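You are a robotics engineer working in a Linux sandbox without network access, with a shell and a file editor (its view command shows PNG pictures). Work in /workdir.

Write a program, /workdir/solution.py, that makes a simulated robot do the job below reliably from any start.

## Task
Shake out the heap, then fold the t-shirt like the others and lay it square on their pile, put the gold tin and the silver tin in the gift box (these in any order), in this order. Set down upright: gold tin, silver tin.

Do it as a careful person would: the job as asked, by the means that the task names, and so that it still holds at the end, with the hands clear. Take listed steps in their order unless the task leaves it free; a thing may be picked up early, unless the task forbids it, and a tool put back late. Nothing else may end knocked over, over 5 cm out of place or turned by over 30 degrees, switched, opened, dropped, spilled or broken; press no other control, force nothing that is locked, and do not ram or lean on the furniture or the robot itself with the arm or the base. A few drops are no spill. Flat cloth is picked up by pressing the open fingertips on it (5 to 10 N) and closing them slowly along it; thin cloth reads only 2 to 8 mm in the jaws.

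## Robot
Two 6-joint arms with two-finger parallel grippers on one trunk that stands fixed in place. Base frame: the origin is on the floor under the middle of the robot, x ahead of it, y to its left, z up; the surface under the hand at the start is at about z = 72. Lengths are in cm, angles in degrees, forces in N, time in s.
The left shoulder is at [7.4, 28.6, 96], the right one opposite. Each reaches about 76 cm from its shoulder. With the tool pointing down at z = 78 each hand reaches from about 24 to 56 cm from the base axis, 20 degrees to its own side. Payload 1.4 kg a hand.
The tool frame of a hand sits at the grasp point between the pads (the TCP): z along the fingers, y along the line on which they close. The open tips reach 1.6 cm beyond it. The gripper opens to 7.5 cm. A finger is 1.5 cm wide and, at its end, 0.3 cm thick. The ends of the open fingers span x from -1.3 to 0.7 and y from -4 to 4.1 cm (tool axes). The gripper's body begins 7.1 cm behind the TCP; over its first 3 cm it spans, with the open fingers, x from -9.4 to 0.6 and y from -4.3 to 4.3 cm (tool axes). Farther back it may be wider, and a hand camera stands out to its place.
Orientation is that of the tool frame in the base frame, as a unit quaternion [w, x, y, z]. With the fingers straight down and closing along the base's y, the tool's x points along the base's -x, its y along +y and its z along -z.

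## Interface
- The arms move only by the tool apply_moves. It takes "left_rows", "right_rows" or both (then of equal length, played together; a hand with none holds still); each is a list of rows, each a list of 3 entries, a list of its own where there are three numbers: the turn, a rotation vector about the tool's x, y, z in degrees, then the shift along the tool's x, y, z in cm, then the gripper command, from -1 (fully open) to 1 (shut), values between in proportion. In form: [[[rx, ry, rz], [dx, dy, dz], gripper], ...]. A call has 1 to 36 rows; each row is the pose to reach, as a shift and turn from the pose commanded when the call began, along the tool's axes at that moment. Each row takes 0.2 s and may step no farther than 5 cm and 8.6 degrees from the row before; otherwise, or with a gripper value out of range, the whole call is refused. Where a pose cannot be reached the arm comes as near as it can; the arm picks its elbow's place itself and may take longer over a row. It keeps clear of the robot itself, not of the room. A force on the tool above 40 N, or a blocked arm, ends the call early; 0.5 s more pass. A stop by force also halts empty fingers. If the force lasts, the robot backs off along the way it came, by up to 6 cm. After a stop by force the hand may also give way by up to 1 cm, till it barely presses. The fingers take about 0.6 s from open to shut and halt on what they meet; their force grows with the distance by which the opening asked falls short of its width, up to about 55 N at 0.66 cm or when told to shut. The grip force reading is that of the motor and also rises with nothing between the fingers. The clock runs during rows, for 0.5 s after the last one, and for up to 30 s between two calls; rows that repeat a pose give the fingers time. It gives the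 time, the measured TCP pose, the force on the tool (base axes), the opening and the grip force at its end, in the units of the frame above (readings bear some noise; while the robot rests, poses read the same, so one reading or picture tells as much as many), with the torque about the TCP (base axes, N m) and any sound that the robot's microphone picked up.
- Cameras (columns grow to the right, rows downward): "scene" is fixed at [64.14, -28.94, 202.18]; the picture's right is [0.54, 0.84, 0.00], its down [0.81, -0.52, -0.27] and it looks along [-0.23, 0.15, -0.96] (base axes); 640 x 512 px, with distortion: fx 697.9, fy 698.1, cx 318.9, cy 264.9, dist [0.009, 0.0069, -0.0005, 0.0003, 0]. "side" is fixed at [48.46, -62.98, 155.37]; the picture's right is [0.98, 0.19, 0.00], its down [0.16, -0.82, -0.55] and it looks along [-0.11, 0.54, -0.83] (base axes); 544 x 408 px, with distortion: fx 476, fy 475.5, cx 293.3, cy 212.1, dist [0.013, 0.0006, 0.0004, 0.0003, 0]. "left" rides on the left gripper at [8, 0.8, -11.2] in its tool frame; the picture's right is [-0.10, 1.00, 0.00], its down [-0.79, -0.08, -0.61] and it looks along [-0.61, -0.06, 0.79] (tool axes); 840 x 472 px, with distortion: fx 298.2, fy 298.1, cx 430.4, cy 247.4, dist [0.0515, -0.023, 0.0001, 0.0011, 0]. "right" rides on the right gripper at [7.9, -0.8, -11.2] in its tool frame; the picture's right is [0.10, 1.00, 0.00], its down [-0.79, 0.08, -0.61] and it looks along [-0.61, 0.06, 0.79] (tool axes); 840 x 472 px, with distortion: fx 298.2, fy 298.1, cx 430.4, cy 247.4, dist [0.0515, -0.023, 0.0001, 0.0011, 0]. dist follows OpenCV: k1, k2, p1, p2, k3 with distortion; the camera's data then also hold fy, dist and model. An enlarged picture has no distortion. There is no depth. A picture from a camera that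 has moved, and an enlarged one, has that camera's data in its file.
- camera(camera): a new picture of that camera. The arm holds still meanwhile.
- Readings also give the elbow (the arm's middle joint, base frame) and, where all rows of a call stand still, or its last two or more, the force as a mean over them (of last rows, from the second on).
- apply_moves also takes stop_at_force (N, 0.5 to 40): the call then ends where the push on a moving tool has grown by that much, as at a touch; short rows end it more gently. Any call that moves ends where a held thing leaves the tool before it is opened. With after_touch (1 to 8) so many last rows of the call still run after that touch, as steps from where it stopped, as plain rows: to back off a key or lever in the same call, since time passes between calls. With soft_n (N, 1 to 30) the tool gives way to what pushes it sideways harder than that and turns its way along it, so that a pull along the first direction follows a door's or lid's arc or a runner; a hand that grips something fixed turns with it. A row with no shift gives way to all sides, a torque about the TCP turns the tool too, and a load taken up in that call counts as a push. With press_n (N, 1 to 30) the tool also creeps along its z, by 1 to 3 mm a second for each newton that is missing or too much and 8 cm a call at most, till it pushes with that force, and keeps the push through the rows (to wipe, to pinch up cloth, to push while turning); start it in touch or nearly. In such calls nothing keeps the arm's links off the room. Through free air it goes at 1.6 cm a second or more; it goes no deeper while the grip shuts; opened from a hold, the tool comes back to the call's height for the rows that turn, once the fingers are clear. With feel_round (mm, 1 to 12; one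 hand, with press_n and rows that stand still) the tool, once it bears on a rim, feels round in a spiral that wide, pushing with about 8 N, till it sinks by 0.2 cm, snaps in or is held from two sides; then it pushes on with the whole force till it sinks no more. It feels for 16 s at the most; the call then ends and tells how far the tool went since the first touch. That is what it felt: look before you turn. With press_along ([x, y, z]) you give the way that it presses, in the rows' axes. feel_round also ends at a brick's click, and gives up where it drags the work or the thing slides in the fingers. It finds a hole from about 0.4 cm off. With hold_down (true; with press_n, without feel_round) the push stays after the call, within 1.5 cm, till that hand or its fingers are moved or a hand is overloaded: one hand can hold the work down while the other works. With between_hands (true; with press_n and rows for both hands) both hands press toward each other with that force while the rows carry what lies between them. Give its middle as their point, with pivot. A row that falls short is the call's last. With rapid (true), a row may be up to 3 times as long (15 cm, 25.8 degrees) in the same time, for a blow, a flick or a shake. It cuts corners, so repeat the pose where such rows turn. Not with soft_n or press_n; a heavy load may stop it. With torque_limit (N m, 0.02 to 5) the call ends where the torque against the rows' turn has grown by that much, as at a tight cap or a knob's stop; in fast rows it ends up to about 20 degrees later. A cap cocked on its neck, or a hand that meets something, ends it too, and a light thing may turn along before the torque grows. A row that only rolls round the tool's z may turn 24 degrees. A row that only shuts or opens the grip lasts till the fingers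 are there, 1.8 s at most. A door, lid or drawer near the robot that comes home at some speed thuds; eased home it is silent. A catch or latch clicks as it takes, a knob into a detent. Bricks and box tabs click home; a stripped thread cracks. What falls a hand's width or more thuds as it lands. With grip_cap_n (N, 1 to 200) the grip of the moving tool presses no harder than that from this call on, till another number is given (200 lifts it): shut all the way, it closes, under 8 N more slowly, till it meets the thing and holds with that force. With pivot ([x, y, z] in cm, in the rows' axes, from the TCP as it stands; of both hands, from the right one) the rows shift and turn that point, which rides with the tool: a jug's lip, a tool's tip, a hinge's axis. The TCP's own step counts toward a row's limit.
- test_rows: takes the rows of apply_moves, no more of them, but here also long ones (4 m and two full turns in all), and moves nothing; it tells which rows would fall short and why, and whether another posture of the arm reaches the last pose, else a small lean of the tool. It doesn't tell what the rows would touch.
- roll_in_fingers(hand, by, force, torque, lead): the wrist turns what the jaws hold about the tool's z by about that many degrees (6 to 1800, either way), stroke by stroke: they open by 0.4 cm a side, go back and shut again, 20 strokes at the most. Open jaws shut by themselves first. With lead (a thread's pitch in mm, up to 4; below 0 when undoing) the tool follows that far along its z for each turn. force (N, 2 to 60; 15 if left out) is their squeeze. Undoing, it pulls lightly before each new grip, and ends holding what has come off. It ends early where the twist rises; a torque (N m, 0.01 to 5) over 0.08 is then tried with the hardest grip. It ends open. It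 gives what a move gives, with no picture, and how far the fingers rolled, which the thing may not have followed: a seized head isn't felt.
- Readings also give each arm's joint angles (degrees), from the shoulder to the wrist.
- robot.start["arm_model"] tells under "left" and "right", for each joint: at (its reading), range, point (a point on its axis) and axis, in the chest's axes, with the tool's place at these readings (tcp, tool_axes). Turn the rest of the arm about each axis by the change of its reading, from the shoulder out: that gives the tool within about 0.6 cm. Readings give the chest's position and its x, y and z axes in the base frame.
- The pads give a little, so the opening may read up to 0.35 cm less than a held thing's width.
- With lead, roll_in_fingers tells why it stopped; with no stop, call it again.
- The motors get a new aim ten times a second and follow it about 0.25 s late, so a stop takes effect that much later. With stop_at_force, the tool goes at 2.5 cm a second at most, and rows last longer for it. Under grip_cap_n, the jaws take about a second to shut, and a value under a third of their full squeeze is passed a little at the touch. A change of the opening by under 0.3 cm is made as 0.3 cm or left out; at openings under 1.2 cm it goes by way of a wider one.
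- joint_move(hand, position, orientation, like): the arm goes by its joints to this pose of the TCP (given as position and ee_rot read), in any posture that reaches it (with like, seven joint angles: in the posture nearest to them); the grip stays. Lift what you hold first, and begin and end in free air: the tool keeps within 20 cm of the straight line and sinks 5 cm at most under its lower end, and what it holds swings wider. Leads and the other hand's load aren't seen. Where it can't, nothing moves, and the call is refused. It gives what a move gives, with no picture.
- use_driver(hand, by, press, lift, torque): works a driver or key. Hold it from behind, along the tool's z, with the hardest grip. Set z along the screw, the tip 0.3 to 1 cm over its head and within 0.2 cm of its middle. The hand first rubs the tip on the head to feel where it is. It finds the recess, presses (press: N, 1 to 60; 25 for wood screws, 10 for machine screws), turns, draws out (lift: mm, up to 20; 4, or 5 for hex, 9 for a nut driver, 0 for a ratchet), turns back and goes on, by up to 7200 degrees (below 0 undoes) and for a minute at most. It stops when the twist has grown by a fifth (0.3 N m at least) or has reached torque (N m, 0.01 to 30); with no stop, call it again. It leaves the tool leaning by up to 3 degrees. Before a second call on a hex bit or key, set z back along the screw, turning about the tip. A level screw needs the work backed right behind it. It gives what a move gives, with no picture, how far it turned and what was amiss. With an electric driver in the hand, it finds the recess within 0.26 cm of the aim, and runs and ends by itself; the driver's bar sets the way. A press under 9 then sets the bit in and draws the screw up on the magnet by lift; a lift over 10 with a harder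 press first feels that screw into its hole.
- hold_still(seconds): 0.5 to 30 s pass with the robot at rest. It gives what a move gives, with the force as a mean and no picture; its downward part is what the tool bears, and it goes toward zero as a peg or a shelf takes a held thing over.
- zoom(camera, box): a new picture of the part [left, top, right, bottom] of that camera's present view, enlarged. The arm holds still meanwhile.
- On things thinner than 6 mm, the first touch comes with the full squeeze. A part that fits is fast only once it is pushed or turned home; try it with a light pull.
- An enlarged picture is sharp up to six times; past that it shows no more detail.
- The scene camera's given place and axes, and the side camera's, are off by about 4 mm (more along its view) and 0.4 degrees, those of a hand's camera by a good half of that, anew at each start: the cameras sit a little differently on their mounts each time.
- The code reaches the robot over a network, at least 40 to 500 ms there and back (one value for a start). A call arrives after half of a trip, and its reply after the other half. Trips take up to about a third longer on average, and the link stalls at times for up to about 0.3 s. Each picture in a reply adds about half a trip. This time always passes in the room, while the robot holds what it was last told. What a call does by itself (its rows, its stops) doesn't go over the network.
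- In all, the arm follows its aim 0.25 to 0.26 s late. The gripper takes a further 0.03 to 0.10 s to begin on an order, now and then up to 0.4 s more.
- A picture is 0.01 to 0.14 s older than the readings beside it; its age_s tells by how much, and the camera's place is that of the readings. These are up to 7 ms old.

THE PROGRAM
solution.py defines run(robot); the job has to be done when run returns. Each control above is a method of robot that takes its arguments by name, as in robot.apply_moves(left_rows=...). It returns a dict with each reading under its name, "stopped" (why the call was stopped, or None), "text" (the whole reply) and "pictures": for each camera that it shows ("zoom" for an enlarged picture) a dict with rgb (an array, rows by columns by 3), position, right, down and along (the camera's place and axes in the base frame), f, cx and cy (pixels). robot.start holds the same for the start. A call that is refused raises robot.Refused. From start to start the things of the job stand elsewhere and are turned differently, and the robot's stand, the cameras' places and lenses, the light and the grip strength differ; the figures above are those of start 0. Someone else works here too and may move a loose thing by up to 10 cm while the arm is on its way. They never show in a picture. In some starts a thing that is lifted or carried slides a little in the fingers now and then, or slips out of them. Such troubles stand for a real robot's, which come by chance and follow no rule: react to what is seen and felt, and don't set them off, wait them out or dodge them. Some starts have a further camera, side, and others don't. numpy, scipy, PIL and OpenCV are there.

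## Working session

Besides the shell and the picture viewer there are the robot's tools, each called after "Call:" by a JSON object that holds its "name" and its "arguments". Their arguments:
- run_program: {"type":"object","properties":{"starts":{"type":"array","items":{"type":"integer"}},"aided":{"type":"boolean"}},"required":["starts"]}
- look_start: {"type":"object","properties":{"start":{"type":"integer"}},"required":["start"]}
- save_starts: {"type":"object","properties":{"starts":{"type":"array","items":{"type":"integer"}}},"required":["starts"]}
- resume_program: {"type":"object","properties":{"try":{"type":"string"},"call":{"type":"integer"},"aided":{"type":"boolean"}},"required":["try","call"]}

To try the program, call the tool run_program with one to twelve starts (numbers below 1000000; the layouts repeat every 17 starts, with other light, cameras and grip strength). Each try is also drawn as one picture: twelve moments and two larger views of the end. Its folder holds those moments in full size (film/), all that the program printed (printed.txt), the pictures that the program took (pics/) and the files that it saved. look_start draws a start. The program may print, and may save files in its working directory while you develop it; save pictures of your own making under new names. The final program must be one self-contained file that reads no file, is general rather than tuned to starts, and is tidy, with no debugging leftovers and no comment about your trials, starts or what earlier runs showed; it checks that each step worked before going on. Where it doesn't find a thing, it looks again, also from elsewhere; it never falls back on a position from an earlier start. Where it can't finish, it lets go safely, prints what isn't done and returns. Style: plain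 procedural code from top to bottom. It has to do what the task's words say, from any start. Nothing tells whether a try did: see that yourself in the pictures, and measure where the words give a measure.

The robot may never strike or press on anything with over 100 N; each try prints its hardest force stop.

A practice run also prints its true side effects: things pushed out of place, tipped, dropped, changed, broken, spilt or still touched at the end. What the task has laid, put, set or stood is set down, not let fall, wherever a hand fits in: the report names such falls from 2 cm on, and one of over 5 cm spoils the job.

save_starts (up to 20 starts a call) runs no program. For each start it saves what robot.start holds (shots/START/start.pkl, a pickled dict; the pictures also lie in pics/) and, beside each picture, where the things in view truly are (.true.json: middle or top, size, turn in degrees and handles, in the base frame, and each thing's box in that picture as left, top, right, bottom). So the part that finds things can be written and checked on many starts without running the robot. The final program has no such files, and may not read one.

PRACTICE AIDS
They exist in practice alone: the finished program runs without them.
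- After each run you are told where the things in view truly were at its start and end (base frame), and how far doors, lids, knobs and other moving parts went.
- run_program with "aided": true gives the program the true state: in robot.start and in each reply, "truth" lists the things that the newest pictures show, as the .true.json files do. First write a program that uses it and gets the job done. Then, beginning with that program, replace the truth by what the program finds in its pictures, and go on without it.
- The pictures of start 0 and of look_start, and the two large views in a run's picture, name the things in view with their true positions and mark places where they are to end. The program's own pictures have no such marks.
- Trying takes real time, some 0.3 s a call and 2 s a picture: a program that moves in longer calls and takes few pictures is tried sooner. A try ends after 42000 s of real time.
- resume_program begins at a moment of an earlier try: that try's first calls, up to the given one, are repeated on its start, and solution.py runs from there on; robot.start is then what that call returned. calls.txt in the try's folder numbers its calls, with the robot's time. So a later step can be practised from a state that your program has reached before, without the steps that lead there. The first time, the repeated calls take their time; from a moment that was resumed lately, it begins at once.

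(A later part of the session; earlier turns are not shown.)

```bash
cd /workdir; cat src/c_things.py src/f_main.py src/x_debug.py
```

```text
# ------------------------------------------------------------------ survey

def look_at(robot, hand, spot, height=29):
    """A picture from a hand that stands back from the spot, so that its fingers don't hide it."""
    bearing = outward(hand, spot)
    out = np.clip(distance(spot, (6, 30 * SIDE[hand])) - 0.6 * height, 26, 50)
    pose = at(hand, (*(np.array([6, 30 * SIDE[hand]]) + out * unit(bearing)), TABLE + height), bearing, 20, 0, 7.5)
    move(robot, {hand: here(hand, (0, 0, max(0, 88 - position(hand)[2])))}, {hand: pose})
    return snap(robot, hand)


def locate_tray(robot, near=None):
    """The tray's middle and the direction from its tins to its box."""
    for camera in ('scene', 'left', 'right'):
        picture = snap(robot, camera) if camera == 'scene' else look_at(robot, camera, (45, 0) if near is None else near)
        box = find_box(picture)
        guess = box[0] if box else near
        tray = None if guess is None else find_tray(picture, guess, range(-90, 90, 5))
        if camera in HANDS:
            park(robot, camera)
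        if tray:
            return tray
    raise Failed('the tray was not found')


def locate_pile(robot):
    for bearing in (-45, -15, -80, -115):
        picture = look_at(robot, 'right', (6, -30) + 52 * unit(bearing))
        rough = find_pile(picture)
        pile = rough and find_pile(look_at(robot, 'right', rough[0]), rough[0])
        if pile:
            return pile[:2]
    raise Failed('the pile was not found')


def survey(robot):
    """Finds the tray, the table's edge, the pile and what else stands in the way."""
    place['cameras'] = list(robot.start['pictures'])
    park(robot, *HANDS)
    tray = place['tray'] = locate_tray(robot)
    place['tray home'] = rim_of((tray[0], max(tray[1], -9)))
    place['slant'], place['edge'] = find_edge(top_view(snap(robot, 'scene'), TABLE), tray)
    table = MAP @ unit(place['slant']) > place['edge'] + 2
    view = overview(robot, TABLE + 1.5, table & (MAP_X < 85) & (MAP_Y > 0) & (MAP_Y < 45))
    view = np.where(np.isnan(view), top_view(look_at(robot, 'left', (55, 28), 40), TABLE + 1.5), view)
    view = np.where(np.isnan(view), top_view(look_at(robot, 'left', (36, 26), 36), TABLE + 1.5), view)
    things = morph(known(view) & ~pale(view, 0.42) & ~cloth_colour(view), cv2.MORPH_OPEN, 0.75)
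    things &= table & (depth_in(MAP, *tray[:2], TRAY_SIZE) < -3) & (MAP_Y > tray[0][1])
    place['things'] = MAP[::3, ::3][things[::3, ::3]]
    dump('survey', view, [things])
    park(robot, 'left')


# -------------------------------------------------------------------- tray

RIM = (0.2 - TRAY_SIZE[0] / 2, 0)


def rim_of(tray):
    """The place on the near rim where the tray is held, and the tray's direction."""
    return np.array([*(tray[0] + turned(RIM, tray[1])), tray[1]])


def tray_passes(start, end, room):
    """Whether the tray clears the other things while its rim goes straight from start to end."""
    return not any((depth_in(place['things'], rim[:2] - turned(RIM, rim[2]), rim[2], TRAY_SIZE) > -room).any()
                   for rim in np.linspace(start, end, 9)[1:])


def tray_route(start, end):
    """The rim's way round the other things, with one bend as far to the left as may be."""
    low, high = sorted((start[1], end[1]))
    for room in (1.5, 0.5):
        for y in np.arange(high, low - 0.1, -1.5):
            bend = np.array([max(start[0], end[0]), y, 0])
            if tray_passes(start, bend, room) and tray_passes(bend, end, room):
                return [bend, end]
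    return None


def tray_parking():
    """A free place for the tray's rim, as far from the middle of the table as the left arm reaches."""
    spots = [np.array([x, y, 0]) for x in np.arange(40, 63, 1.5) for y in np.arange(8, 38, 1.5)
             if distance((x, y), (6, 30)) < 56]
    for spot in sorted(spots, key=lambda spot: -spot[1] - 0.25 * spot[0]):
        if tray_passes(spot, spot, 2.5) and tray_route(rim_of(place['tray']), spot):
            return spot
    raise Failed('there is no free place for the tray')


def slide_tray(robot, goal, leeway):
    """Takes the tray by its near rim and slides it till the rim is at the goal."""
    def pose(rim, lift=0, opening=None):
        tilt = np.interp(rim[0], (20, 28), (-16, -0.1))
        return tips_on(at('left', (*rim[:2], TABLE + 3), max(rim[2], -9), tilt, -90, opening), TRAY_FLOOR + lift)

    for _ in range(7):
        rim = start = rim_of(place['tray'])
        if distance(place['tray'][0], goal[:2] - turned(RIM, goal[2])) < leeway and abs(rim[2] - goal[2]) < 9:
            return
        for _ in range(3):
            move(robot, {'left': pose(rim, 14, 7.5)}, {'left': pose(rim, 7, 7.5)})
            seen = find_tray(snap(robot, 'left'), place['tray'][0], np.arange(-40, 41, 5) + rim[2])
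            place['tray'] = seen or place['tray']
            rim, before = rim_of(place['tray']), rim
            if distance(rim, before) < 3:
                break
        end = goal + (rim - start) * (1, 1, 0) * (distance(rim, start) < 3)
        pressed = pressing('left', pose(rim, 0, 3), 3)
        move(robot, {'left': pose(rim, 6.5, 3), 'rows': 3}, {'left': pose(rim, 2.5, 3)})
        move(robot, {'left': pose(rim, 0, 3)}, {'left': pressed}, {'left': shifted(pressed, opening=0), 'rows': 4},
             {'left': pose(rim, 0.5, 0)}, step=1.2)
        if 0.1 < gap('left') < 0.8:
            legs = [{'left': pose(bend + end - goal, 0.6)} for bend in tray_route(rim + goal - end, goal) or [goal]]
            if move(robot, *legs, step=2, turn=4):
                move(robot, {**legs[-1], 'rows': 2})
        held = np.array([*position('left')[:2], yaw_of('left') + 90])
        let_go(robot, 'left')
        park(robot, 'left')
        place['tray'] = locate_tray(robot, held[:2] - turned(RIM, held[2]))
        log('tray', place['tray'], goal)
    raise Failed('the tray did not get to its place')


def clear_table(robot):
    """Slides the tray aside, which leaves room for the shirt between the arms."""
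    slide_tray(robot, tray_parking(), 4.5)
    things = place['things'][place['things'][:, 0] < 68]
    place['middle'] = np.clip(things[:, 1].min(initial=place['tray'][0][1] - TRAY_SIZE[1] / 2) - 28, -17, -10)


# -------------------------------------------------------------------- tins

def locate_tin(robot, kind):
    centre = place['tray'][0]
    for camera in ('scene', 'left', 'right'):
        picture = snap(robot, camera) if camera == 'scene' else look_at(robot, camera, centre)
        tin, box = find_tin(picture, kind, centre, 22), find_box(picture)
        if camera in HANDS:
            park(robot, camera)
        if tin is not None and box:
            return tin, box, find_tin(picture, 'silver' if kind == 'gold' else 'gold', centre, 22)
    raise Failed('the %s tin was not found' % kind)


def in_box(tin, box):
    return tin is not None and depth_in(tin, *box[:2], BOX_SIZE) > 1


def grip_bearings(hand, tin, box, other):
    """Bearings, first those at which the open fingers pass farthest from the box and the other tin."""
    def room(bearing):
        fingers = np.array([tin + side * 3.8 * unit(bearing + 90) for side in (1, -1)])
        from_tin = 9 if other is None else distance(fingers, other).min() - TIN_RADIUS
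        return min(2.5, from_tin, -depth_in(fingers, *box[:2], BOX_SIZE).max())

    straight = outward(hand, tin)
    return sorted(straight + np.arange(-100, 101, 10), key=lambda bearing: abs(bearing - straight) / 80 - room(bearing))


def put_tin_in_box(robot, kind):
    grip = TRAY_FLOOR + TIN_HEIGHT - 1
    for _ in range(5):
        tin, box, other = locate_tin(robot, kind)
        if in_box(tin, box):
            return
        hand = min(HANDS, key=lambda hand: distance(box[0], (6, 30 * SIDE[hand])))
        if max(distance(spot, (6, 30 * SIDE[hand])) for spot in (tin, box[0])) > 64:
            raise Failed('the tin or the box is out of reach')
        bearing = outward(hand, box[0])
        spread = 7 / (1.6 + abs(unit(bearing - box[1])).max())
        offset = spread * unit(bearing)
        if in_box(other, box):
            offset = max((offset, -offset), key=lambda offset: distance(box[0] + offset, other))
        tilt = max(0, *(at(hand, (*spot, grip + 7))[TILT] for spot in (tin, box[0] + offset)))

        def pose(spot, z, yaw, opening=np.nan):
            return np.array([*spot, z, yaw, tilt, 0, opening])

        bearings = [b for b in grip_bearings(hand, tin, box, other) if joint_margin(hand, pose(tin, grip + 5, b)) > 6]
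        taking = next((b for b in bearings if reaches(robot, hand, pose(tin - (0.5, 0), grip - 0.5, b))), bearing)
        move(robot, {hand: pose(tin, grip + 12, taking, 7.5)}, {hand: pose(tin, grip + 5, taking)})
        seen = find_tin(snap(robot, hand), kind, tin, 3.5)
        if seen is not None:
            move(robot, {hand: pose(seen, grip + 4, taking, 6.8)}, {hand: pose(seen, grip, taking)}, step=2)
        if seen is not None and np.linalg.norm(position(hand) - (*seen, grip)) < 1.3:
            move(robot, {hand: here(hand, opening=0), 'rows': 5}, grip_cap_n=25)
            taken_at = position(hand)[2]
            if abs(gap(hand) - 2 * TIN_RADIUS) < 0.7 and move(
                    robot, {hand: here(hand, (0, 0, 7))}, {hand: pose(box[0] + offset, taken_at + 7, bearing)}, step=2.5):
                box = find_box(snap(robot, hand), box[0]) or box
                move(robot, {hand: pose(box[0] + offset, taken_at + 6.5, bearing)})
                down = pose(box[0] + offset, taken_at + BOX_FLOOR - TRAY_FLOOR, bearing)
                move(robot, {hand: down}, {hand: pressing(hand, down, 2)}, step=1.5)
            move(robot, {hand: here(hand, opening=max(5.4, gap(hand)))}, grip_cap_n=200)
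            move(robot, {hand: here(hand, (0, 0, 8))}, step=2.5)
        park(robot, hand)
    raise Failed('the %s tin did not get into the box' % kind)


# ------------------------------------------------------------------- the job

def fold_shirt(robot):
    if abs(place['slant']) > 15:
        raise Failed('the table does not lie in front of both arms')
    place['pile'] = locate_pile(robot)
    park(robot, 'right')
    clear_table(robot)
    take_heap(robot)
    for _ in range(6):
        try:
            packet = fold_on_table(robot)
            break
        except Failed as trouble:
            log('TROUBLE', str(trouble))
    else:
        raise Failed('it did not come out neat')
    slide_board(robot, board_goal(), 2)
    park(robot, 'right')
    lay_on_pile(robot, packet)


def put_board_back(robot):
    if 'pile home' in place:
        slide_board(robot, place['pile home'], 2)
        park(robot, 'right')


def put_tray_back(robot):
    if 'middle' in place:
        slide_tray(robot, place['tray home'], 2.5)


def attempt(robot, what, step, *arguments):
    try:
        step(robot, *arguments)
        return True
    except (Failed, robot.Refused) as trouble:
        print('Not done: %s; %s.' % (what, trouble))
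        log('TROUBLE', what, str(trouble))
        set_down(robot)
        return False


def run(robot):
    robot = Spy(robot)
    reading.update(robot.start)
    for hand in HANDS:
        take_measured_pose(hand)
    if not attempt(robot, 'anything of the job', survey):
        return
    attempt(robot, 'folding the shirt onto the pile', fold_shirt)
    attempt(robot, "putting the pile's board back", put_board_back)
    attempt(robot, 'putting the tray back', put_tray_back)
    for kind in ('gold', 'silver'):
        attempt(robot, 'putting the %s tin in the gift box' % kind, put_tin_in_box, kind)


import os, time
START = int(os.getcwd().split('start')[-1].split('_')[0]) if 'start' in os.getcwd() else 0
_LOG = open('log.txt', 'w')
NCALL = [0]
LIMIT = [7000]
TRUTH = {}
def log(*a):
    def f(v):
        if isinstance(v, (np.ndarray, float, np.floating)): return np.round(np.asarray(v, float), 2 if np.ndim(v) == 0 else 1).tolist()
        if isinstance(v, (tuple, list)): return [f(x) for x in v]
        if isinstance(v, dict): return {k: f(x) for k, x in v.items()}
        return v
    print(*[f(v) for v in a], file=_LOG, flush=True)
def note_truth(r):
    for t in r.get('truth', []) if isinstance(r.get('truth'), list) else []:
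        if 'centre' in t: TRUTH[t['name'] + (' %d' % round((t['centre'][2] - 73.6) / 2.1) if t['name'].startswith('folded') else '')] = t
def shirt_truth():
    return TRUTH.get('teal promo t-shirt', {})
def which(p):
    if 'own_corners' not in shirt_truth(): return None
    c = np.array(shirt_truth()['own_corners']); d = np.linalg.norm(c[:, :len(p)] - p, axis=1)
    return 'HHSS'[d.argmin()] + '%d:%.0f' % (d.argmin(), d.min())
class Spy:
    def __init__(s, robot):
        s.robot = robot; s.start = robot.start; s.Refused = robot.Refused; s.t0 = time.time(); note_truth(robot.start)
    def __getattr__(s, name):
        def call(**k):
            import sys
            f = sys._getframe(1); names = []
            while f and f.f_code.co_name != 'run':
                if f.f_code.co_name not in ('play', 'move', 'go', 'snap', 'overview', '<listcomp>', '<dictcomp>'): names.append(f.f_code.co_name)
                f = f.f_back
            if time.time() - s.t0 > LIMIT[0]: raise TimeoutError('time')
            r = getattr(s.robot, name)(**k); NCALL[0] += 1; note_truth(r)
            tag = '%d %s' % (NCALL[0], '<'.join(names[:2]))
            if name == 'apply_moves':
                parts = []
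                for h in HANDS:
                    if h + '_rows' in k:
                        w, x, y, z = r[h + '_ee_rot']
                        e = np.degrees((Rotation.from_quat([x, y, z, w]).inv() * Rotation.from_matrix(rotation(aimed[h]))).magnitude())
                        parts.append('%s %s e%s %.0f° F%s w%.2f' % (h[0], ','.join('%.1f' % v for v in aimed[h][:3]) + ',' + ','.join('%.0f' % v for v in aimed[h][3:6]), ','.join('%.1f' % v for v in np.array(r[h + '_position']) - aimed[h][:3]), e, ','.join('%.0f' % v for v in r[h + '_ft_force']), r[h + '_grip_width']))
                log(tag, 't=%.0f/%.0f' % (r['time'], time.time() - s.t0), ' | '.join(parts))
                extra = [l for l in r['text'].split('\n') if not l.startswith(('time', 'left_', 'right_', 'chest', 'truth')) and 'joints allow' not in l and 'stops so far' not in l]
                if extra or r['stopped']: log('    TEXT', (r['stopped'] or '')[:110], ' | '.join(extra)[:300])
            else:
                t = shirt_truth()
                log(tag, k.get('camera', name), *([np.array(t['own_corners']).round().astype(int).tolist(), 'neck', t.get('neck'), 'open', t.get('lies_open')] if t and k.get('camera') == 'scene' and 'own_corners' in t else []))
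            return r
        return call
def dump(name, view, masks=(), points=(), box=(10, 95, -75, 45), lines=()):
    im = np.clip(np.nan_to_num(view) * 215, 0, 255).astype(np.uint8)[:, :, ::-1].copy()
    px = lambda p: (int((p[1] + 110) * PIXELS), int((p[0] + 40) * PIXELS))
    a, b = px((box[0], box[2])), px((box[1], box[3]))
    if box == (10, 95, -75, 45):
        import pickle
        with open('d_%03d_%s.pkl' % (NCALL[0], name), 'wb') as f:
            pickle.dump({'view': np.float16(view[a[1]:b[1], a[0]:b[0]]), 'truth': shirt_truth(), 'place': place, 'aimed': aimed, 'reading': {k: v for k, v in reading.items() if k not in ('pictures', 'truth', 'text')}}, f)
    for m, c in zip(masks, ((0, 255, 255), (255, 0, 255), (0, 128, 255))):
        cv2.drawContours(im, cv2.findContours(m.astype(np.uint8), cv2.RETR_LIST, cv2.CHAIN_APPROX_NONE)[0], -1, c, 1)
    for p in points: cv2.circle(im, px(p), 4, (0, 0, 255), -1)
    for P in lines: cv2.polylines(im, [np.array([px(p) for p in P])], True, (0, 0, 255), 1)
    t = shirt_truth()
    if 'own_corners' in t:
        for i, p in enumerate(t['own_corners']): cv2.circle(im, px(p), 3, (255, 128, 0) if i < 2 else (255, 255, 255), -1)
        if t.get('neck'): cv2.circle(im, px(t['neck']), 3, (0, 255, 0), -1)
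    cv2.imwrite('v_%03d_%s.png' % (NCALL[0], name), im[max(a[1], 0):b[1], max(a[0], 0):b[0]][::-1, ::-1])


def resume(robot, run, call):
    import pickle, glob
    robot = Spy(robot); reading.update(robot.start)
    f = max(x for x in glob.glob('/workdir/runs/%s_start%d/d_*.pkl' % (run, START)) if int(x.split('d_')[-1][:3]) <= call)
    d = pickle.load(open(f, 'rb')); place.update(d['place']); aimed.update(d['aimed'])
    reading.update(robot.hold_still(seconds=0.5))
    return robot


def zoom(robot, name, centre, z, cams=('scene', 'side'), reach=20):
    for cam in [c for c in cams if c in place['cameras']]:
        p = CAMS.get(cam) or CAMS.setdefault(cam, snap(robot, cam))
        u, v = project(p, np.array([*centre, z])); h = p['f'] * reach / (np.array([*centre, z]) - p['position']).dot(p['along'])
        H, W = p['rgb'].shape[:2]
        if not (10 < u < W - 10 and 10 < v < H - 10): continue
        r = robot.zoom(camera=cam, box=[max(0, int(u - h)), max(0, int(v - h)), min(W, int(u + h)), min(H, int(v + h))])['pictures']['zoom']
        cv2.imwrite('z_%03d_%s_%s.png' % (NCALL[0], name, cam), r['rgb'][:, :, ::-1])
CAMS = {}
```

```bash
cd /workdir; cat src/d_cloth.py
```

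```text
# ----------------------------------------------------------- seeing the shirt

CLOTH = TABLE + 0.5
SHIRT_WIDTH = 34.6
WORD = 13.7  # the length of the word that is printed on the chest


def see_shirt(robot, level=CLOTH):
    """A map of the table and the shirt's patch on it."""
    zone = (MAP_X > place['edge'] - 1) & (depth_in(MAP, *place['pile'][:2], BOARD_SIZE) < -1)
    view = overview(robot, level, (abs(MAP_X - 52) < 14) & (abs(MAP_Y - place['middle']) < 22))
    for hand in (None, *HANDS):
        if hand and not holds(hand):
            more = top_view(look_at(robot, hand, (48, 25 * SIDE[hand] - 15), 38), level)
            view = np.where(np.isnan(more), view, more)
            park(robot, hand)
        found = patches(morph(cloth_colour(view) | badge(view), cv2.MORPH_CLOSE, 0.5) & zone, 60)
        if found:
            dump('shirt', view, found[:1])
            return view, found[0]
    raise Failed('the shirt was not found')


def tip_of(shirt, direction, hand=None):
    """The outermost point of the cloth in this direction, of those that the hand reaches."""
    points = MAP[shirt & (MAP_X > max(place['edge'] + 1, 23))]
    beyond = np.maximum(distance(points, (6, 30 * SIDE[hand])) - 64, 0) if hand else 0
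    return points[np.argmax(points @ unit(direction) - 3 * beyond)]


def hem_corners(view, shirt):
    """The corners of a straight, square-ended far edge as long as the hem, or None."""
    bare = known(view) & ~shirt
    for turn in (0, 20, -20):
        corners = {hand: tip_of(shirt, turn + 35 * SIDE[hand]) for hand in HANDS}
        left, right = corners.values()
        angle = heading(left - right) - 90
        line = np.linspace(left, right, 30)[3:-3]
        straight = not (sample(bare, line - 2.5 * unit(angle)) | sample(shirt, line + 3.5 * unit(angle))).any()
        square = all(not sample(shirt, tip + turned((-8, 4 * SIDE[hand]), angle))
                     and not sample(bare, tip + turned((-9, -4 * SIDE[hand]), angle)) for hand, tip in corners.items())
        log('hem?', distance(left, right), straight, square)
        if 27 < distance(left, right) < 39 and abs(angle) < 30 and line[:, 0].mean() > 46 and straight and square:
            return corners
    return None


def collar_of_open_shirt(view, shirt):
    """Where the collar is if the shirt lies open, stretched away from the hands; else None."""
    def flaws(collar):
        down, across = collar[0] - MAP_X, abs(MAP_Y - collar[1])
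        body = (across < SHIRT_WIDTH / 2 - 2.5) & (down > np.maximum(2.5, across - 5)) & (down < 26)
        around = (across > 29) | (down < 0.45 * across - 5)
        return ((body & pale(view, 0.55) & ~shirt).sum() + (around & shirt).sum()) / PIXELS ** 2

    top = tip_of(shirt, 0)[0]
    collar = min((np.array([top, place['middle'] + aside]) for aside in (0, 1.5, -1.5, 3, -3)), key=flaws)
    log('collar', collar, flaws(collar))
    return collar if flaws(collar) < 12 and 57 < top < 68 else None


def lettering(view, shirt, rough):
    """The middle of what shows of the word on the chest, the direction toward the collar and the word's length."""
    inside = morph(shirt, cv2.MORPH_ERODE, 0.75) & known(view) & ~morph(badge(view), cv2.MORPH_DILATE, 1)
    plain = view[inside & teal(view), 0]
    found = plain.size and patches(morph(inside & (view[..., 0] > np.median(plain) + 0.2), cv2.MORPH_CLOSE, 1), 8)
    if not found:
        raise Failed('the chest is not on top')
    points = MAP[found[0]]
    upward = rough + wrap(heading(np.linalg.svd(points - points.mean(0), full_matrices=False)[2][1]) - rough, 180)
    local = turned(points, -upward)
    log('word', np.ptp(local, axis=0), upward, rough)
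    return turned((np.median(local[:, 0]), (local[:, 1].min() + local[:, 1].max()) / 2), upward), upward, np.ptp(local[:, 1])


def chest_of(view, shirt, rough):
    chest, upward, length = lettering(view, shirt, rough)
    if abs(length - WORD) > 2.5 or abs(upward - rough) > 25:
        raise Failed('the chest does not lie flat')
    return chest, upward


def chest_is_up(view, shirt):
    warm = (view[..., 0] > 1.15 * view[..., 2]) & (view[..., 0] > 0.35)
    return (warm & morph(shirt, cv2.MORPH_ERODE, 1)).sum() > 3 * PIXELS ** 2


def straight_edge(shirt, rough):
    """The middle, outward direction and length of the straight edge that faces about this way."""
    border = MAP[shirt & ~morph(shirt, cv2.MORPH_ERODE, 0.25)]
    border = border[sample(shirt, border - 2 * unit(rough)) & ~sample(shirt, border + 1.5 * unit(rough))]
    heights = [border @ unit(angle) for angle in rough + np.arange(-24, 25, 2)]
    points = border[max((abs(h - level) < 0.8 for h in heights for level in h[::4]), key=np.sum)]
    along = np.linalg.svd(points - points.mean(0), full_matrices=False)[2][0]
    low, high = np.percentile((points - points.mean(0)) @ along, (1, 99))
    return points.mean(0) + along * (low + high) / 2, rough + wrap(heading(along) + 90 - rough, 180), high - low


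def end_of(shirt, start, direction):
    """Where the cloth ends on the way from a point on it."""
    line = start + np.arange(0, 45, 0.125)[:, None] * unit(direction)
    return line[np.argmin(sample(shirt, line))]


# ---------------------------------------------------------- handling the shirt

misfit = {hand: np.zeros(2) for hand in HANDS}  # from the map to a hand's own readings, as last measured


def holds(hand):
    return aimed[hand][OPENING] == 0 and gap(hand) > 0.02


def fingertips(hand):
    return position(hand)[:2] + 1.6 * rotation(aimed[hand])[:2, 2]


def carry(robot, *legs, **options):
    go(robot, *legs, **options)
    if not all(holds(hand) for hand in HANDS if hand in legs[-1]):
        raise Failed('the shirt slipped out')


def measure_misfit(robot, hand, view, spot, level):
    """How far from its place on the map the hand's own camera sees the cloth round the spot."""
    near, reach = np.round(spot * PIXELS) / PIXELS, 4.5
    seen = sample(top_view(snap(robot, hand), level), near + grid(10))
    mapped = sample(view, near + grid(10 + reach))
    weight = np.exp(-distance(grid(10), (0, 0)) / 3.5) * known(seen)
    cost = sum(cv2.matchTemplate(np.float32(known(mapped) & (teal(mapped) == cloth)),
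                                 np.float32(weight * (teal(seen) != cloth)), cv2.TM_CCORR) for cloth in (True, False))
    misfit[hand] = -grid(reach).reshape(-1, 2)[np.argmin(cost + 0.5 * distance(grid(reach), (0, 0)) ** 2)]
    log('misfit', hand, spot, misfit[hand], cost.min())
    if not teal(seen).any():
        raise Failed('the shirt is not where it was seen')
    return misfit[hand]


def on_table(hand, spot, yaw=None, tilt=0):
    """The pose with both fingertips on the table round the spot."""
    bearing = outward(hand, spot) if yaw is None else yaw
    return tips_on(at(hand, (*spot, TABLE + 2), bearing, tilt), TABLE)


def pinch(robot, view, poses, width=3.0, force=6, pinned=(0, 0), level=CLOTH):
    """Looks from close above, presses the open fingertips on the cloth and closes them along it; False at a miss.

    The finger that lies in the pinned direction stays where it is while the other one closes.
    """
    spots = {hand: pose[:2] + 1.6 * rotation(pose)[:2, 2] for hand, pose in poses.items()}
    go(robot, *({hand: shifted(pose, (0, 0, up), 7.5) for hand, pose in poses.items()} for up in (10, 5)))
    poses = {hand: shifted(pose, (*measure_misfit(robot, hand, view, spots[hand], level), 0), width)
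             for hand, pose in poses.items()}

    def jaws(opening, press, up=0):
        by = (*np.multiply(pinned, (width - opening) / 2), up)
        return {hand: pressing(hand, shifted(pose, by, opening), press) for hand, pose in poses.items()}

    move(robot, {**jaws(width, 0, 3.2), 'rows': 2})
    move(robot, poses, jaws(width, force - 1), {**jaws(width, force - 0.5), 'rows': 2},
         {**jaws(0, force + 1), 'rows': round(3 + width)}, {**jaws(0, force - 1), 'rows': 3}, jaws(0, 0, 2.5), step=1.3)
    missed = [hand for hand in poses if not holds(hand) or gap(hand) > 1.3 + width / 4]
    if missed:
        let_go(robot, *missed)
    return not missed


def take_tip(robot, view, shirt, hand, tip, width=3.0, yaw=None):
    """Pinches the cloth just inside the tip, and farther in after a miss."""
    for reach in (4, 9, 14):
        spot = MAP[shirt & (distance(MAP, tip) < reach)].mean(0)
        if pinch(robot, view, {hand: on_table(hand, spot, yaw)}, width):
            return
    raise Failed('the fingers did not catch the cloth')


def abreast(centre, z, width, angle=0, jaws=12):
    """The hands side by side across the angle, turned toward each other by jaws."""
    return {hand: facing(hand, (*(centre + SIDE[hand] * width / 2 * unit(angle + 90)), z), angle - SIDE[hand] * jaws)
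            for hand in HANDS}


def lifted(up, *hands):
    return {hand: here(hand, (0, 0, up)) for hand in hands}


def apart():
    return float(np.linalg.norm(position('left') - position('right')))


def set_down(robot):
    """Lays what the hands hold of the shirt on the free part of the table, and parks them."""
    held = [hand for hand in HANDS if holds(hand)]
    park(robot, *(hand for hand in HANDS if hand not in held))
    if held:
        spots = {hand: np.array([47, place['middle'] + 12 + SIDE[hand] * (len(held) - 1) * max(apart(), 18) / 2]) for hand in held}
        for z in (115, TABLE + 8):
            move(robot, lifted(8 * (z > 100), *held),
                 {hand: facing(hand, (*spot, z), yaw_of(hand), 30) for hand, spot in spots.items()})
        let_go(robot, *held)
        park(robot, *held)


def shake(robot, *hands):
    play(robot, {hand: [shifted(aimed[hand], (0, 0, -10)), aimed[hand]] * 2 for hand in hands}, rapid=True)


# ------------------------------------------------------------- shaking it out

def take_heap(robot):
    _, heap = see_shirt(robot)
    depth = cv2.distanceTransform(np.uint8(heap), cv2.DIST_L2, 3)
    top = at('right', (*MAP[depth == depth.max()][0], TABLE + 5.5), opening=4)
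    move(robot, {'right': shifted(top, (0, 0, 12))}, {'right': top, 'rows': 4}, {'right': shifted(top, opening=0)})


def draw_out(robot):
    """The right hand shakes the shirt and trails it over the table, which leaves a corner at the far end."""
    x, start = max(42, place['edge'] + 13), min(place['middle'] + 20, 10)
    carry(robot, lifted(12, 'right'), {'right': at('right', (x, (start + position('right')[1]) / 2, 131))})
    shake(robot, 'right')
    carry(robot, {'right': at('right', (x, start, 126))}, {'right': at('right', (x, start - 51, TABLE + 5))})
    return see_shirt(robot)


def lower(robot, width):
    """Brings the hands down on the table, with the cloth between them slack."""
    near = max(place['edge'] + 7, 31)
    go(robot, abreast((near - 1, place['middle']), 80, width - 3), abreast((near, place['middle']), 76, width - 4))


def take_far_corners(robot):
    """Ends with two corners that lie far apart in the hands."""
    if all(map(holds, HANDS)):
        lower(robot, max(apart(), 32))
    elif holds('left'):
        x = max(42, place['edge'] + 13)
        go(robot, lifted(8, 'left'), {'left': at('left', (x, place['middle'], 125))},
           {'left': at('left', (x, place['middle'] + 18, TABLE + 4))})
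    if holds('left'):
        let_go(robot, 'left')
    park(robot, *(hand for hand in HANDS if not holds(hand)))
    if not holds('right'):
        view, shirt = see_shirt(robot)
        take_tip(robot, view, shirt, 'right', tip_of(shirt, -70, 'right'), 4)
    for wanted in (52, 42, 0):
        view, shirt = draw_out(robot)
        tip = tip_of(shirt, 90)
        hand = 'left' if distance(tip, position('right')) > wanted + 2 else 'right'
        log('strip', distance(tip, position('right')), 'held', which(position('right')), 'tip', which(tip))
        if hand == 'right':
            let_go(robot, 'right')
        take_tip(robot, view, shirt, hand, tip, 4)
        if hand == 'left':
            return


def pull_taut(robot):
    carry(robot, lifted(8, *HANDS), abreast((48, place['middle']), 123, max(apart() - 2, 36)))
    while reading['right_ft_force'][1] - reading['left_ft_force'][1] < 7 and apart() < 53:
        carry(robot, abreast((48, place['middle']), 123, apart() + 4.5))
    log('spread', apart(), reading['right_ft_force'][1] - reading['left_ft_force'][1])
    return apart() - 1


def spread(robot, width, far, drop):
    """Both hands shake the hanging shirt and lay it on the table from far away toward the robot."""
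    shake(robot, *HANDS)
    carry(robot, abreast((far, place['middle']), TABLE + drop, width), {'rows': 2},
          abreast((far - 33, place['middle']), TABLE + drop - 31, width), step=4)
    view = see_shirt(robot)
    log('LAID', width, [which(position(hand)) for hand in HANDS])
    return view


def take_hem(robot):
    """The hands take turns at the farthest tip till they hold the sleeves, which lays the hem out straight."""
    hand = None
    for _ in range(4):
        width = pull_taut(robot)
        view, shirt = spread(robot, width, np.clip(place['edge'] + 35, 61, 67), 41)
        corners, tip = hem_corners(view, shirt), tip_of(shirt, 0)
        lower(robot, width)
        hand = OTHER[hand] if hand else min(HANDS, key=lambda hand: distance(tip, position(hand)))
        if not corners and not reaches(robot, hand, on_table(hand, tip - (4, SIDE[hand]))):
            hand = OTHER[hand]
        for hand, tip in (corners or {hand: tip_of(shirt, 0, hand)}).items():
            log('take', hand, which(tip))
            let_go(robot, hand)
            take_tip(robot, view, shirt, hand, tip)
        if corners:
            return
    raise Failed('the hem was not found')


def swap_hands(robot):
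    """Turns the shirt round: both corners are laid to the left and each is taken by the other hand."""
    near = np.array([max(place['edge'] + 5, 32), min(place['middle'] + 23, 10)])
    far = np.array([56, near[1] - 9])
    carry(robot, abreast((46, place['middle']), 121, 28),
          *({'left': at('left', (near[0], y, z), tilt=36), 'right': at('right', (far[0], y - 9, z))}
            for y, z in ((-15, 116), (near[1] - 19, 93), (near[1], 76))))
    let_go(robot, *HANDS)
    park(robot, *HANDS)
    for hand, spot, way, yaw in (('right', near, 113, 0), ('left', far, 45, None)):
        view, shirt = see_shirt(robot)
        tip = tip_of(shirt & (distance(MAP, spot) < distance(MAP[shirt], spot).min() + 8), way)
        log('swap', which(tip))
        take_tip(robot, view, shirt, hand, tip, yaw=yaw)
        if hand == 'right':
            carry(robot, lifted(6, 'right'), {'right': facing('right', (near[0] + 1, far[1] - 21, 82), 0)})


def open_out(robot):
    """Ends with the shirt on its chest and the hem's corners in the hands; gives the collar's place."""
    take_far_corners(robot)
    take_hem(robot)
    for _ in range(3):
        carry(robot, lifted(8, *HANDS), abreast((48, place['middle']), 123, SHIRT_WIDTH - 2))
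        view, shirt = spread(robot, SHIRT_WIDTH - 2, 61, 49)
        collar = collar_of_open_shirt(view, shirt)
        if chest_is_up(view, shirt):
            swap_hands(robot)
        elif collar is not None:
            return collar
    raise Failed('the shirt did not open out')


# -------------------------------------------------------------------- folding

def fold_in_half(robot, collar):
    """Lays the hem short of the collar, then as much farther as it takes to make the shirt as long as the others."""
    ends = dict.fromkeys(HANDS, collar - (7, 0))

    def hem(back, z, slack):
        return {hand: abreast(ends[hand] - (back, 0), z, SHIRT_WIDTH - slack, jaws=0)[hand] for hand in HANDS}

    carry(robot, hem(16, 93, 0.6), step=3)
    carry(robot, hem(3, 83, 0.6), hem(0, 77, 1.5), step=3)
    _, shirt = see_shirt(robot)
    fold, angle, _ = straight_edge(shirt, 180)
    top = MAP_X[shirt & (abs(MAP_Y - collar[1]) < 6)].max(initial=0)
    for hand in HANDS:
        excess = top - fold[0] + 0.17 * SIDE[hand] * np.clip(angle - 180, -5, 5) - (PILE_SIZE[0] - 0.6)
        ends[hand] = ends[hand] + (np.clip(2 * excess, 0, 8), 0)
    log('hem', top, fold, angle, ends)
    carry(robot, hem(0, 76.5, 2), step=2)
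    carry(robot, hem(0, 75, 2.6))
    let_go(robot, *HANDS)
    park(robot, *HANDS)


def see_half_fold(robot, rough):
    view, shirt = see_shirt(robot)
    middle, angle, length = straight_edge(shirt, rough)
    depths = [distance(end_of(shirt, start, angle + 180), start) + 2
              for start in middle + turned([(-2, -10), (-2, 0), (-2, 10)], angle)]
    log('HALF', middle, angle, length, depths)
    if length < 27 or min(depths) < 20 or max(depths) > 27.5:
        raise Failed('the fold across the shirt is crooked')
    return view, shirt, middle, angle


def turn_over(robot):
    """Lifts the halved shirt by its fold and draws it over the table's edge, which lays it smooth with the chest up."""
    view, shirt, middle, angle = see_half_fold(robot, 180)
    ends = {hand: end_of(shirt, middle + turned((-3, -15.3 * SIDE[hand]), angle), angle) for hand in HANDS}
    if not pinch(robot, view, {hand: on_table(hand, end, -90 * SIDE[hand]) for hand, end in ends.items()}, 4):
        raise Failed('the fingers did not catch the fold')
    edge, y = place['edge'], place['middle'] + 2
    brink, fold = max(edge - 8, 16), np.array([max(56.5, edge + 24.5), y + 2.5])
    low = np.interp(edge - brink, (3, 7), (93.5, 90))

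    def hands(centre, z, angle=0, slack=0):
        return abreast(centre, z, SHIRT_WIDTH - 1.6 - slack, angle, 90)

    carry(robot, hands((42, y - 2), 90, slack=2), hands((38, y), 101), step=3.5)
    move(robot, hands((brink, y), 101), hands((brink, y), low), step=3.5)
    carry(robot, hands((edge + 5, y), low - 2), hands((edge / 2 + 27, y), low - 7, 4), hands((49, y + 0.5), 78.5, 12),
          hands(fold - 2 * unit(20), 74.5, 20, 1), hands(fold, 74.2, 20, 2), hands(fold - 1.5 * unit(20), 74.2, 20, 3),
          step=2.5)
    let_go(robot, *HANDS)
    park(robot, *HANDS)


GRIP = {'left': 3.0, 'right': 19.0}  # where the hands hold the shirt's side, from the fold across it
ASLANT = -105  # the collar's direction while the folded shirt waits on the table


def take_side_line(robot):
    """Takes both ends of the line along which the shirt's left side is to be folded under."""
    view, shirt, _, angle = see_half_fold(robot, 20)
    chest, _ = chest_of(view, shirt, angle + 180)
    foot = end_of(shirt, chest + (PILE_SIZE[1] / 2 - 0.2) * unit(angle + 90), angle)
    log('side line', foot, chest)
    for hand, yaws, tilt in (('left', (0, -8, -16), 0), ('right', (0,), 22)):
        poses = [on_table(hand, foot - GRIP[hand] * unit(angle), angle + yaw, tilt) for yaw in yaws]
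        if not pinch(robot, view, {hand: min(poses, key=lambda pose: max(pose[TILT], 30))}, 7, 8):
            raise Failed('the fingers did not catch the side')
        if hand == 'left':
            carry(robot, {hand: tips_on(at(hand, (*fingertips(hand), TABLE + 4), -65, 32, 55), TABLE + 1.5)})


def side_line(target, out, up, taut=1.4):
    """The hands along a line that runs with the target's length, so far out from its middle and above it."""
    centre, direction, level = target
    poses = {}
    for hand in HANDS:
        spot = centre + turned((GRIP[hand] - PILE_SIZE[0] / 2 - SIDE[hand] * taut / 2, out), direction) + misfit[hand]
        ahead = outward(hand, spot)
        lean = (38, min(ahead, -55)) if hand == 'left' else (17, ahead + np.interp(up, (12, 32), (50, 15)))
        yaw = yaw_of(hand) + wrap(direction - yaw_of(hand), 180)
        poses[hand] = tips_on(facing(hand, (*spot, level + up + 1), yaw, *lean), level + up)
    return poses


def fold_sides(robot, target, touch, swing):
    """Lays the hanging shirt away from the robot and then back over itself, so that both sides end up under the chest.

    Where its lower side touches down sets the width at the collar, and how far the hands swing out that at the foot.
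    """
    def line(*where):
        return side_line(target, *where)

    carry(robot, line(touch - 10, 35.5), {'rows': 2}, step=4)
    carry(robot, line(touch - 10, 34), line(touch, 24), line(swing - 0.5, 18.5), line(swing, 16), step=2.5)
    carry(robot, line(swing - 1.5, 10), line(5, 4.8), line(-5.4, 3.5), step=2.5)


def leave_folded(robot, target):
    """The fingers open on their way out, which smooths the cloth that they held."""
    carry(robot, side_line(target, -5.4, 2.2, 0.5))
    move(robot, {**{hand: shifted(pose, opening=5) for hand, pose in side_line(target, -10, 2.8, 0).items()}, 'rows': 4})
    move(robot, {hand: here(hand, (2, 0, 6)) for hand in HANDS}, step=2)
    park(robot, *HANDS)


def see_packet(robot):
    """The map, the folded shirt's patch on it, its direction, and its middle as seen from the word on its chest."""
    view, shirt = see_shirt(robot, TABLE + 1.5)
    chest, upward = chest_of(view, shirt, ASLANT)
    _, angle, _ = fit_rectangle(2.0 * shirt - 1, (24, 20), MAP[shirt].mean(0), 3, upward + np.arange(-5, 6, 5), 2.5)
    local = turned(MAP[shirt] - chest, -angle)
    low, high = local.min(0), local.max(0)
    log('PACKET', chest, angle, 'print', upward, 'along', low[0], high[0], 'near', low[1], 'far', high[1],
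        'fill', 100 * len(local) / PIXELS ** 2 / (high - low).prod())
    zoom(robot, 'packet', chest, TABLE + 2, ('scene',))
    if high[0] - low[0] > PILE_SIZE[0] + 4 or abs(low[1] + PILE_SIZE[1] / 2) > 3:
        raise Failed('the folded shirt is not square')
    return view, shirt, chest, angle, (low[0] + high[0]) / 2, upward


def fold_on_table(robot):
    fold_in_half(robot, open_out(robot))
    turn_over(robot)
    target = np.array([max(place['edge'] + 14, 44), place['middle'] + 12]), ASLANT, TABLE
    try:
        take_side_line(robot)
        misfit.update(dict.fromkeys(HANDS, np.zeros(2)))
        carry(robot, lifted(8, *HANDS), side_line((target[0], ASLANT - 15, TABLE), 0, 27, 0.5), step=3)
        fold_sides(robot, target, 8, 16)
    except Failed:
        set_down(robot)
        raise
    leave_folded(robot, target)
    return see_packet(robot)
```

```bash
cd /workdir; cat src/e_pile.py; cat ev.sh lg.sh mk.sh; cat dv.py zm.py
```

```text
# ---------------------------------------------------------------------- pile
# Only one hand reaches the pile. A fingertip pressed on the near margin of its
# board draws it between the arms like a trailer, and pushes it back afterwards.

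HITCH, AXLE = 13.8, 38.0


def hitch_of(board):
    return board[0] - HITCH * unit(board[1])


def trailed(hitch, angle, end):
    """The board's direction after its hitch has gone straight to the end."""
    way = heading(end - hitch)
    lag = AXLE + 6 * unit(angle - way)[0]
    slew = math.tan(math.radians(wrap(angle - way)) / 2) * math.exp(distance(hitch, end) / lag)
    return angle + wrap(way + 2 * math.degrees(math.atan(slew)) - angle)


def board_stroke(board, goal):
    """Places of the hitch with the board's directions: a turn on the spot, then a stretch toward the goal."""
    axle, end = hitch_of(board) + AXLE * unit(board[1]), hitch_of(goal)
    choices = []
    for turn in range(-15, 16):
        angle = board[1] + turn
        start = axle - AXLE * unit(angle)
        for veer in range(-60, 61, 6):
            stop = start + min(13, distance(start, end) + abs(veer) / 6) * unit(heading(end - start) + veer)
            miss = trailed(stop, trailed(start, angle, stop), end) - goal[1]
            overhang = max(0, max(place['edge'] + 2.5, 26) - min(start[0], stop[0]))
            length = distance(start, stop) + distance(stop, end)
            choices.append((miss ** 2 + 0.6 * turn ** 2 + 6 * length + 60 * overhang ** 2, angle, start, stop))
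    _, angle, start, stop = min(choices, key=lambda choice: choice[0])
    return ([(axle - AXLE * unit(a), a) for a in np.linspace(board[1], angle, 3)]
            + [(hitch, trailed(start, angle, hitch)) for hitch in np.linspace(start, stop, 6)[1:]])


def find_board(picture, board, least=0.012):
    view = top_view(picture, BOARD_TOP)
    shown = known(view) & ~morph(teal(view) | badge(view), cv2.MORPH_DILATE, 0.5)
    shown &= depth_in(MAP, *board, BOARD_SIZE) > -9
    score = shown * (2.0 * ochre(view) - 1) * np.exp(-distance(MAP, picture['position']) / 25)
    expected = 0.0002 * np.clip(depth_in(MAP, *board, BOARD_SIZE), -9, 9)
    fit = fit_rectangle(score + expected, BOARD_SIZE, board[0], 7, board[1] + np.arange(-25, 26, 5), None)
    log('board', board[:2], fit[:2], 100 * fit[2])
    dump('board', view, lines=[turned(np.array([(1, 1), (1, -1), (-1, -1), (-1, 1)]) * BOARD_SIZE / 2, fit[1]) + fit[0]], box=(board[0][0] - 25, board[0][0] + 25, board[0][1] - 25, board[0][1] + 25))
    return fit[:2] if fit[2] > least else None


def hitch_depth(picture, board):
    """How much farther along the board its hitch lies than thought, from a close look at the edge."""
    view, steps = top_view(picture, BOARD_TOP), np.arange(-4, 3, 0.125)
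    rays = board[0] + turned(np.dstack(np.meshgrid(steps - BOARD_SIZE[0] / 2, np.arange(-6, 6.1, 0.5))), board[1])
    first = sample(ochre(view), rays).argmax(1)
    bare = sample(pale(view, 0.2), rays[np.arange(len(rays)), np.maximum(first - 6, 0)]) & (first > 0)
    return np.clip(np.median(steps[first[bare]]), -2, 2) if bare.sum() > 2 else 0


def finger_at(hitch, angle, side, lean, z):
    """The shut fingertip at the hitch, flat side to the pile and leaning away from it."""
    aslant = np.clip(outward('right', hitch) - angle, -50, 50)
    return tips_on(at('right', (*hitch, z + 1.7), angle + aslant, lean / unit(aslant)[0], side - aslant, 0), z)


def drag_board(robot, board, stroke):
    """One brisk stroke, since the fingertip creeps on the board while it is under load."""
    hitch, inward = hitch_of(board), unit(board[1])
    side = min((-90, 90), key=lambda side: max(abs(a + side - outward('right', spot)) for spot, a in stroke))
    way = unit(heading(stroke[-1][0] - stroke[0][0]))
    pushing = way @ inward
    lean = 20 + 3.5 * pushing

    def finger(depth, z):
        return finger_at(hitch + depth * inward, board[1], side, lean, z)

    move(robot, {'right': finger(-1.7, PILE_TOP + 4), 'rows': 3})
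    move(robot, {'right': finger(-0.7, BOARD_TOP + 2)}, step=2)
    depth = hitch_depth(snap(robot, 'right'), board) + 0.3 - 0.2 * pushing
    start = finger(depth, BOARD_TOP)
    move(robot, {'right': start}, {'right': pressing('right', start, 3)}, step=1)
    level = BOARD_TOP + position('right')[2] - start[Z]
    if level < BOARD_TOP + 2 and depth - hitch_depth(snap(robot, 'right'), board) > -0.9:
        stroke = stroke + [(stroke[-1][0] + (2.6 - pushing) * way, stroke[-1][1])]
        poses = [finger_at(spot + depth * inward, angle, side, lean, level) for spot, angle in stroke]
        force = 8 - 2.5 * way @ unit(start[BEARING])
        play(robot, plan([{'right': pressing('right', pose, force)} for pose in poses[1:]]
                         + [{'rows': 1}, {'right': shifted(poses[-2], (0, 0, 1)), 'rows': 2}], 3, 7))
        place['pile'] = (stroke[-3][0] + HITCH * unit(stroke[-3][1]), stroke[-3][1])
    move(robot, {'right': here('right', (*-unit(place['pile'][1]), 4))}, lifted(13, 'right'), step=3)


def slide_board(robot, goal, leeway):
    for strokes in range(18):
        hitch = hitch_of(place['pile'])
        spot = hitch - max(4, distance(hitch, (6, -30)) - 47) * unit(outward('right', hitch))
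        go(robot, lifted(max(0, 88 - position('right')[2]), 'right'), {'right': at('right', (*spot, 88), opening=7.5)})
        seen = find_board(snap(robot, 'right'), place['pile'])
        place['pile'] = seen or locate_pile(robot)
        if seen and distance(hitch_of(seen), hitch) < 6:
            place.setdefault('pile home', seen)
            if max(distance(seen[0], goal[0]), abs(seen[1] - goal[1]) / 5) < leeway * np.clip(strokes / 6, 1, 2):
                return
            drag_board(robot, seen, board_stroke(seen, goal))
    raise Failed('the board with the pile did not get to its place')


def take_packet(robot, view, shirt, chest, angle, level):
    """Lifts the folded shirt by its near edge; gives how far its foot lies from the word on its chest."""
    foot = np.mean([(end_of(shirt, chest - aside * unit(angle + 90), angle + 180) - chest) @ unit(angle) for aside in (4, 7)])
    for hand, yaw, tilt in (('right', 180, 12) if level == TABLE else ('right', 0, -8)), ('left', 0, 36):
        edge = end_of(shirt, chest + (foot + GRIP[hand]) * unit(angle), angle - 90)
        poses = [on_table(hand, edge + inward * unit(angle + 90), angle + yaw, tilt) for inward in (0.8, 2.5)]
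        if not any(pinch(robot, view, {hand: shifted(pose, (0, 0, level - TABLE))}, 6.5, 7, unit(angle + 90), level + 1.5)
                   for pose in poses):
            raise Failed('the fingers did not catch the folded shirt')
    lift_packet(robot, (chest + (foot + PILE_SIZE[0] / 2) * unit(angle), angle, level))
    return foot


def lift_packet(robot, target):
    carry(robot, *(side_line(target, *where) for where in ((-4, 10), (2, 24), (-1, 36))), step=3.5)


def see_pile(robot, centre, z):
    view = overview(robot, z, (distance(MAP, centre + (6, 0)) < 5))
    found = patches(morph(cloth_colour(view) | badge(view), cv2.MORPH_CLOSE, 0.5) & (distance(MAP, centre) < 24), 60)
    if not found:
        raise Failed('the pile is out of sight')
    dump('laid', view, found[:1])
    return view, min(found, key=lambda patch: distance(MAP[patch], centre).min())


def top_edge(view, start, direction):
    """How far from the middle line the top shirt ends, at another colour or in the shade of its fold."""
    steps = np.arange(7.25, 20, 0.25)
    rays = sample(view, start + turned(np.dstack(np.meshgrid(steps, np.arange(-1.5, 1.6, 0.5))), direction))
    light = np.median(view[teal(view) & (distance(MAP, start) < 9), 1])
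    return steps[np.argmax((teal(rays).mean(0) < 0.5) | (rays[..., 1].mean(0) < 0.87 * light) | (steps == steps[-1]))]


def lay_on_pile(robot, packet):
    view, top = see_pile(robot, place['pile'][0], PILE_TOP)
    chest, direction = chest_of(view, top & (depth_in(MAP, *place['pile'], PILE_SIZE) > -1), place['pile'][1])
    centre = chest + turned((3.5, -0.4), direction)
    log('pile', centre, direction, place['pile'])
    zoom(robot, 'pile', centre, PILE_TOP, ('scene',))
    view, shirt, chest, angle, middle, upward = packet
    level, skew, wanted = TABLE, upward - angle, centre - middle * unit(direction)
    shift, turn, touch, swing = np.zeros(2), 0, 4.0, 12.5
    for again in range(2 - START % 2):
        foot = take_packet(robot, view, shirt, chest, angle, level)
        for tries_left in (2, 1, 0):
            target = (wanted + shift + (foot + PILE_SIZE[0] / 2) * unit(direction), direction + turn, PILE_TOP)
            fold_sides(robot, target, touch, swing)
            view, shirt = see_pile(robot, centre, PILE_TOP + 1.5)
            zoom(robot, 'held', centre, PILE_TOP, ('scene',))
            chest, upward, length = lettering(view, shirt, direction)
            off = chest + (length - WORD) / 2 * unit(upward + 90) - wanted
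            wide = [top_edge(view, centre + along * unit(direction), direction + 90) - PILE_SIZE[1] / 2 for along in (-8, 6)]
            log('HELD', turned(off, -direction), upward - skew - direction, wide, 'by', shift, turn, touch, swing)
            if not tries_left or (abs(turned(off, -direction)).max() < 1.1 and abs(upward - skew - direction) < 6
                                  and -1.8 < min(wide) and max(wide) < 1.3):
                break
            lift_packet(robot, target)
            wide = np.clip(np.subtract(wide, off @ unit(direction + 90)), -2, 2)
            shift, turn = shift - np.clip(off, -3, 3), turn - 0.6 * np.clip(upward - skew - direction, -12, 12)
            touch, swing = np.clip(touch - 1.5 * wide[1], 0, 7), np.clip(swing - 1.2 * wide[0], 9, 14.5)
        leave_folded(robot, target)
        view, shirt = see_pile(robot, centre, PILE_TOP + 1.5)
        zoom(robot, 'laid', centre, PILE_TOP)
        chest, upward = chest_of(view, shirt, direction)
        level, angle = PILE_TOP - 0.5, upward - skew
        log('ONPILE', turned(chest - wanted, -direction), angle - direction, 'out', -depth_in(MAP[shirt], centre, direction, PILE_SIZE).min(),
            [top_edge(view, centre + along * unit(direction), direction + side) for side in (-90, 90) for along in (-8, 6)])
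        log('TRUE', shirt_truth(), [(t['centre'][:2], t['yaw']) for k, t in TRUTH.items() if 'folded' in k])


def board_goal():
    """Where both hands reach the pile, beside the folded shirt and clear of the table's edge."""
    x = max(place['edge'] + 11, 41)
    direction = np.interp(x, (41, 45), (-77, -60))
    return np.array([x, place['middle'] - 1.3 - abs(unit(direction + 90)) @ BOARD_SIZE / 2]), direction
#!/bin/bash
# ev.sh RUN starts... : one line of events per start
r=$1; shift
for s in "$@"; do echo -n "== $s: "; awk '/^[0-9]+ /{n=$1} /^(strip|LAID|collar|TROUBLE|swap|HALF|hem [0-9]|PACKET|HELD|ONPILE)/{print n, $0}' runs/${r}_start$s/log.txt | tr -d "',[]" | sed -E 's/([0-9])\.[0-9]+/\1/g; s/held //; s/tip //; s/strip/st/; s/LAID/L/; s/TROUBLE/!!/; s/the //g' | cut -c1-70 | paste -sd'|' | cut -c1-${W:-900}; done
#!/bin/bash
# lg.sh RUN START [from] [to]
awk -v a=${3:-0} -v b=${4:-9999} '/^[0-9]+ /{n=$1} n>=a&&n<=b' runs/$1_start$2/log.txt | sed -E 's/ scene \[\[.*/ scene/; s/<[a-z_<>]+//; s/ t=[0-9]+\/[0-9]+//; s/ (left|right) hand out of reach, approached as far as the arm can: row [0-9]+//; s/\|? ?stops so far.*N//' | grep -v "^    TEXT *$" | cut -c1-${W:-170}
#!/bin/bash
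cat src/[a-f]_*.py src/x_debug.py "$@" > solution.py && python3 -m py_compile solution.py
"""dv.py RUN cols scale start:call ... [box] -> montage of dumps"""
import sys,glob,cv2,numpy as np
run,cols,sc=sys.argv[1],int(sys.argv[2]),float(sys.argv[3]); box=(22,72,-48,22); ims=[]
for a in sys.argv[4:]:
    if a.startswith('box'): box=eval(a[3:]); continue
    s,cs=a.split(':')
    for c in cs.split(','):
        fs=sorted(glob.glob(f'runs/{run}_start{s}/v_*_shirt.png')+glob.glob(f'runs/{run}_start{s}/v_*_laid.png'))
        num=lambda f:int(f.split('v_')[1][:3])
        if '-' in c: lo,hi=map(int,c.split('-')); fs=[f for f in fs if lo<=num(f)<=hi]
        else: fs=[min(fs,key=lambda f:abs(num(f)-int(c)))]
        for f in fs:
            im=cv2.imread(f)[(95-box[1])*4:(95-box[0])*4,(45-box[3])*4:(45-box[2])*4]
            im=cv2.resize(im,None,fx=sc,fy=sc,interpolation=cv2.INTER_AREA if sc<1 else cv2.INTER_CUBIC)
            cv2.putText(im,f'{s}:{num(f)}',(2,12),0,0.45,(0,0,255),1); ims.append(im)
while len(ims)%cols: ims.append(ims[0]*0)
cv2.imwrite('tmp/m.png',np.vstack([np.hstack(ims[i:i+cols]) for i in range(0,len(ims),cols)]))
"""zm.py RUNDIRGLOB cols size [filter] -> montage of zooms"""
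import sys,glob,cv2,numpy as np,re
fs=sorted(glob.glob(f'runs/{sys.argv[1]}/z_*.png')); cols,S=int(sys.argv[2]),int(sys.argv[3])
if len(sys.argv)>4: fs=[f for f in fs if re.search(sys.argv[4],f)]
ims=[]
for f in fs:
    im=cv2.imread(f); k=S/max(im.shape[:2]); im=cv2.resize(im,None,fx=k,fy=k,interpolation=cv2.INTER_AREA)[:S,:S]
    im=(255*(im/255)**0.75).astype(np.uint8)
    im=im[:S*4//5]; im=cv2.copyMakeBorder(im,0,S*4//5-im.shape[0],0,S-im.shape[1],0); cv2.putText(im,f.split('start')[-1].replace('/z_',':')[:-4],(2,14),0,0.5,(0,0,255),1); ims.append(im)
while len(ims)%cols: ims.append(ims[0]*0)
cv2.imwrite('tmp/m.png',np.vstack([np.hstack(ims[i:i+cols]) for i in range(0,len(ims),cols)])); print(len(fs))
```

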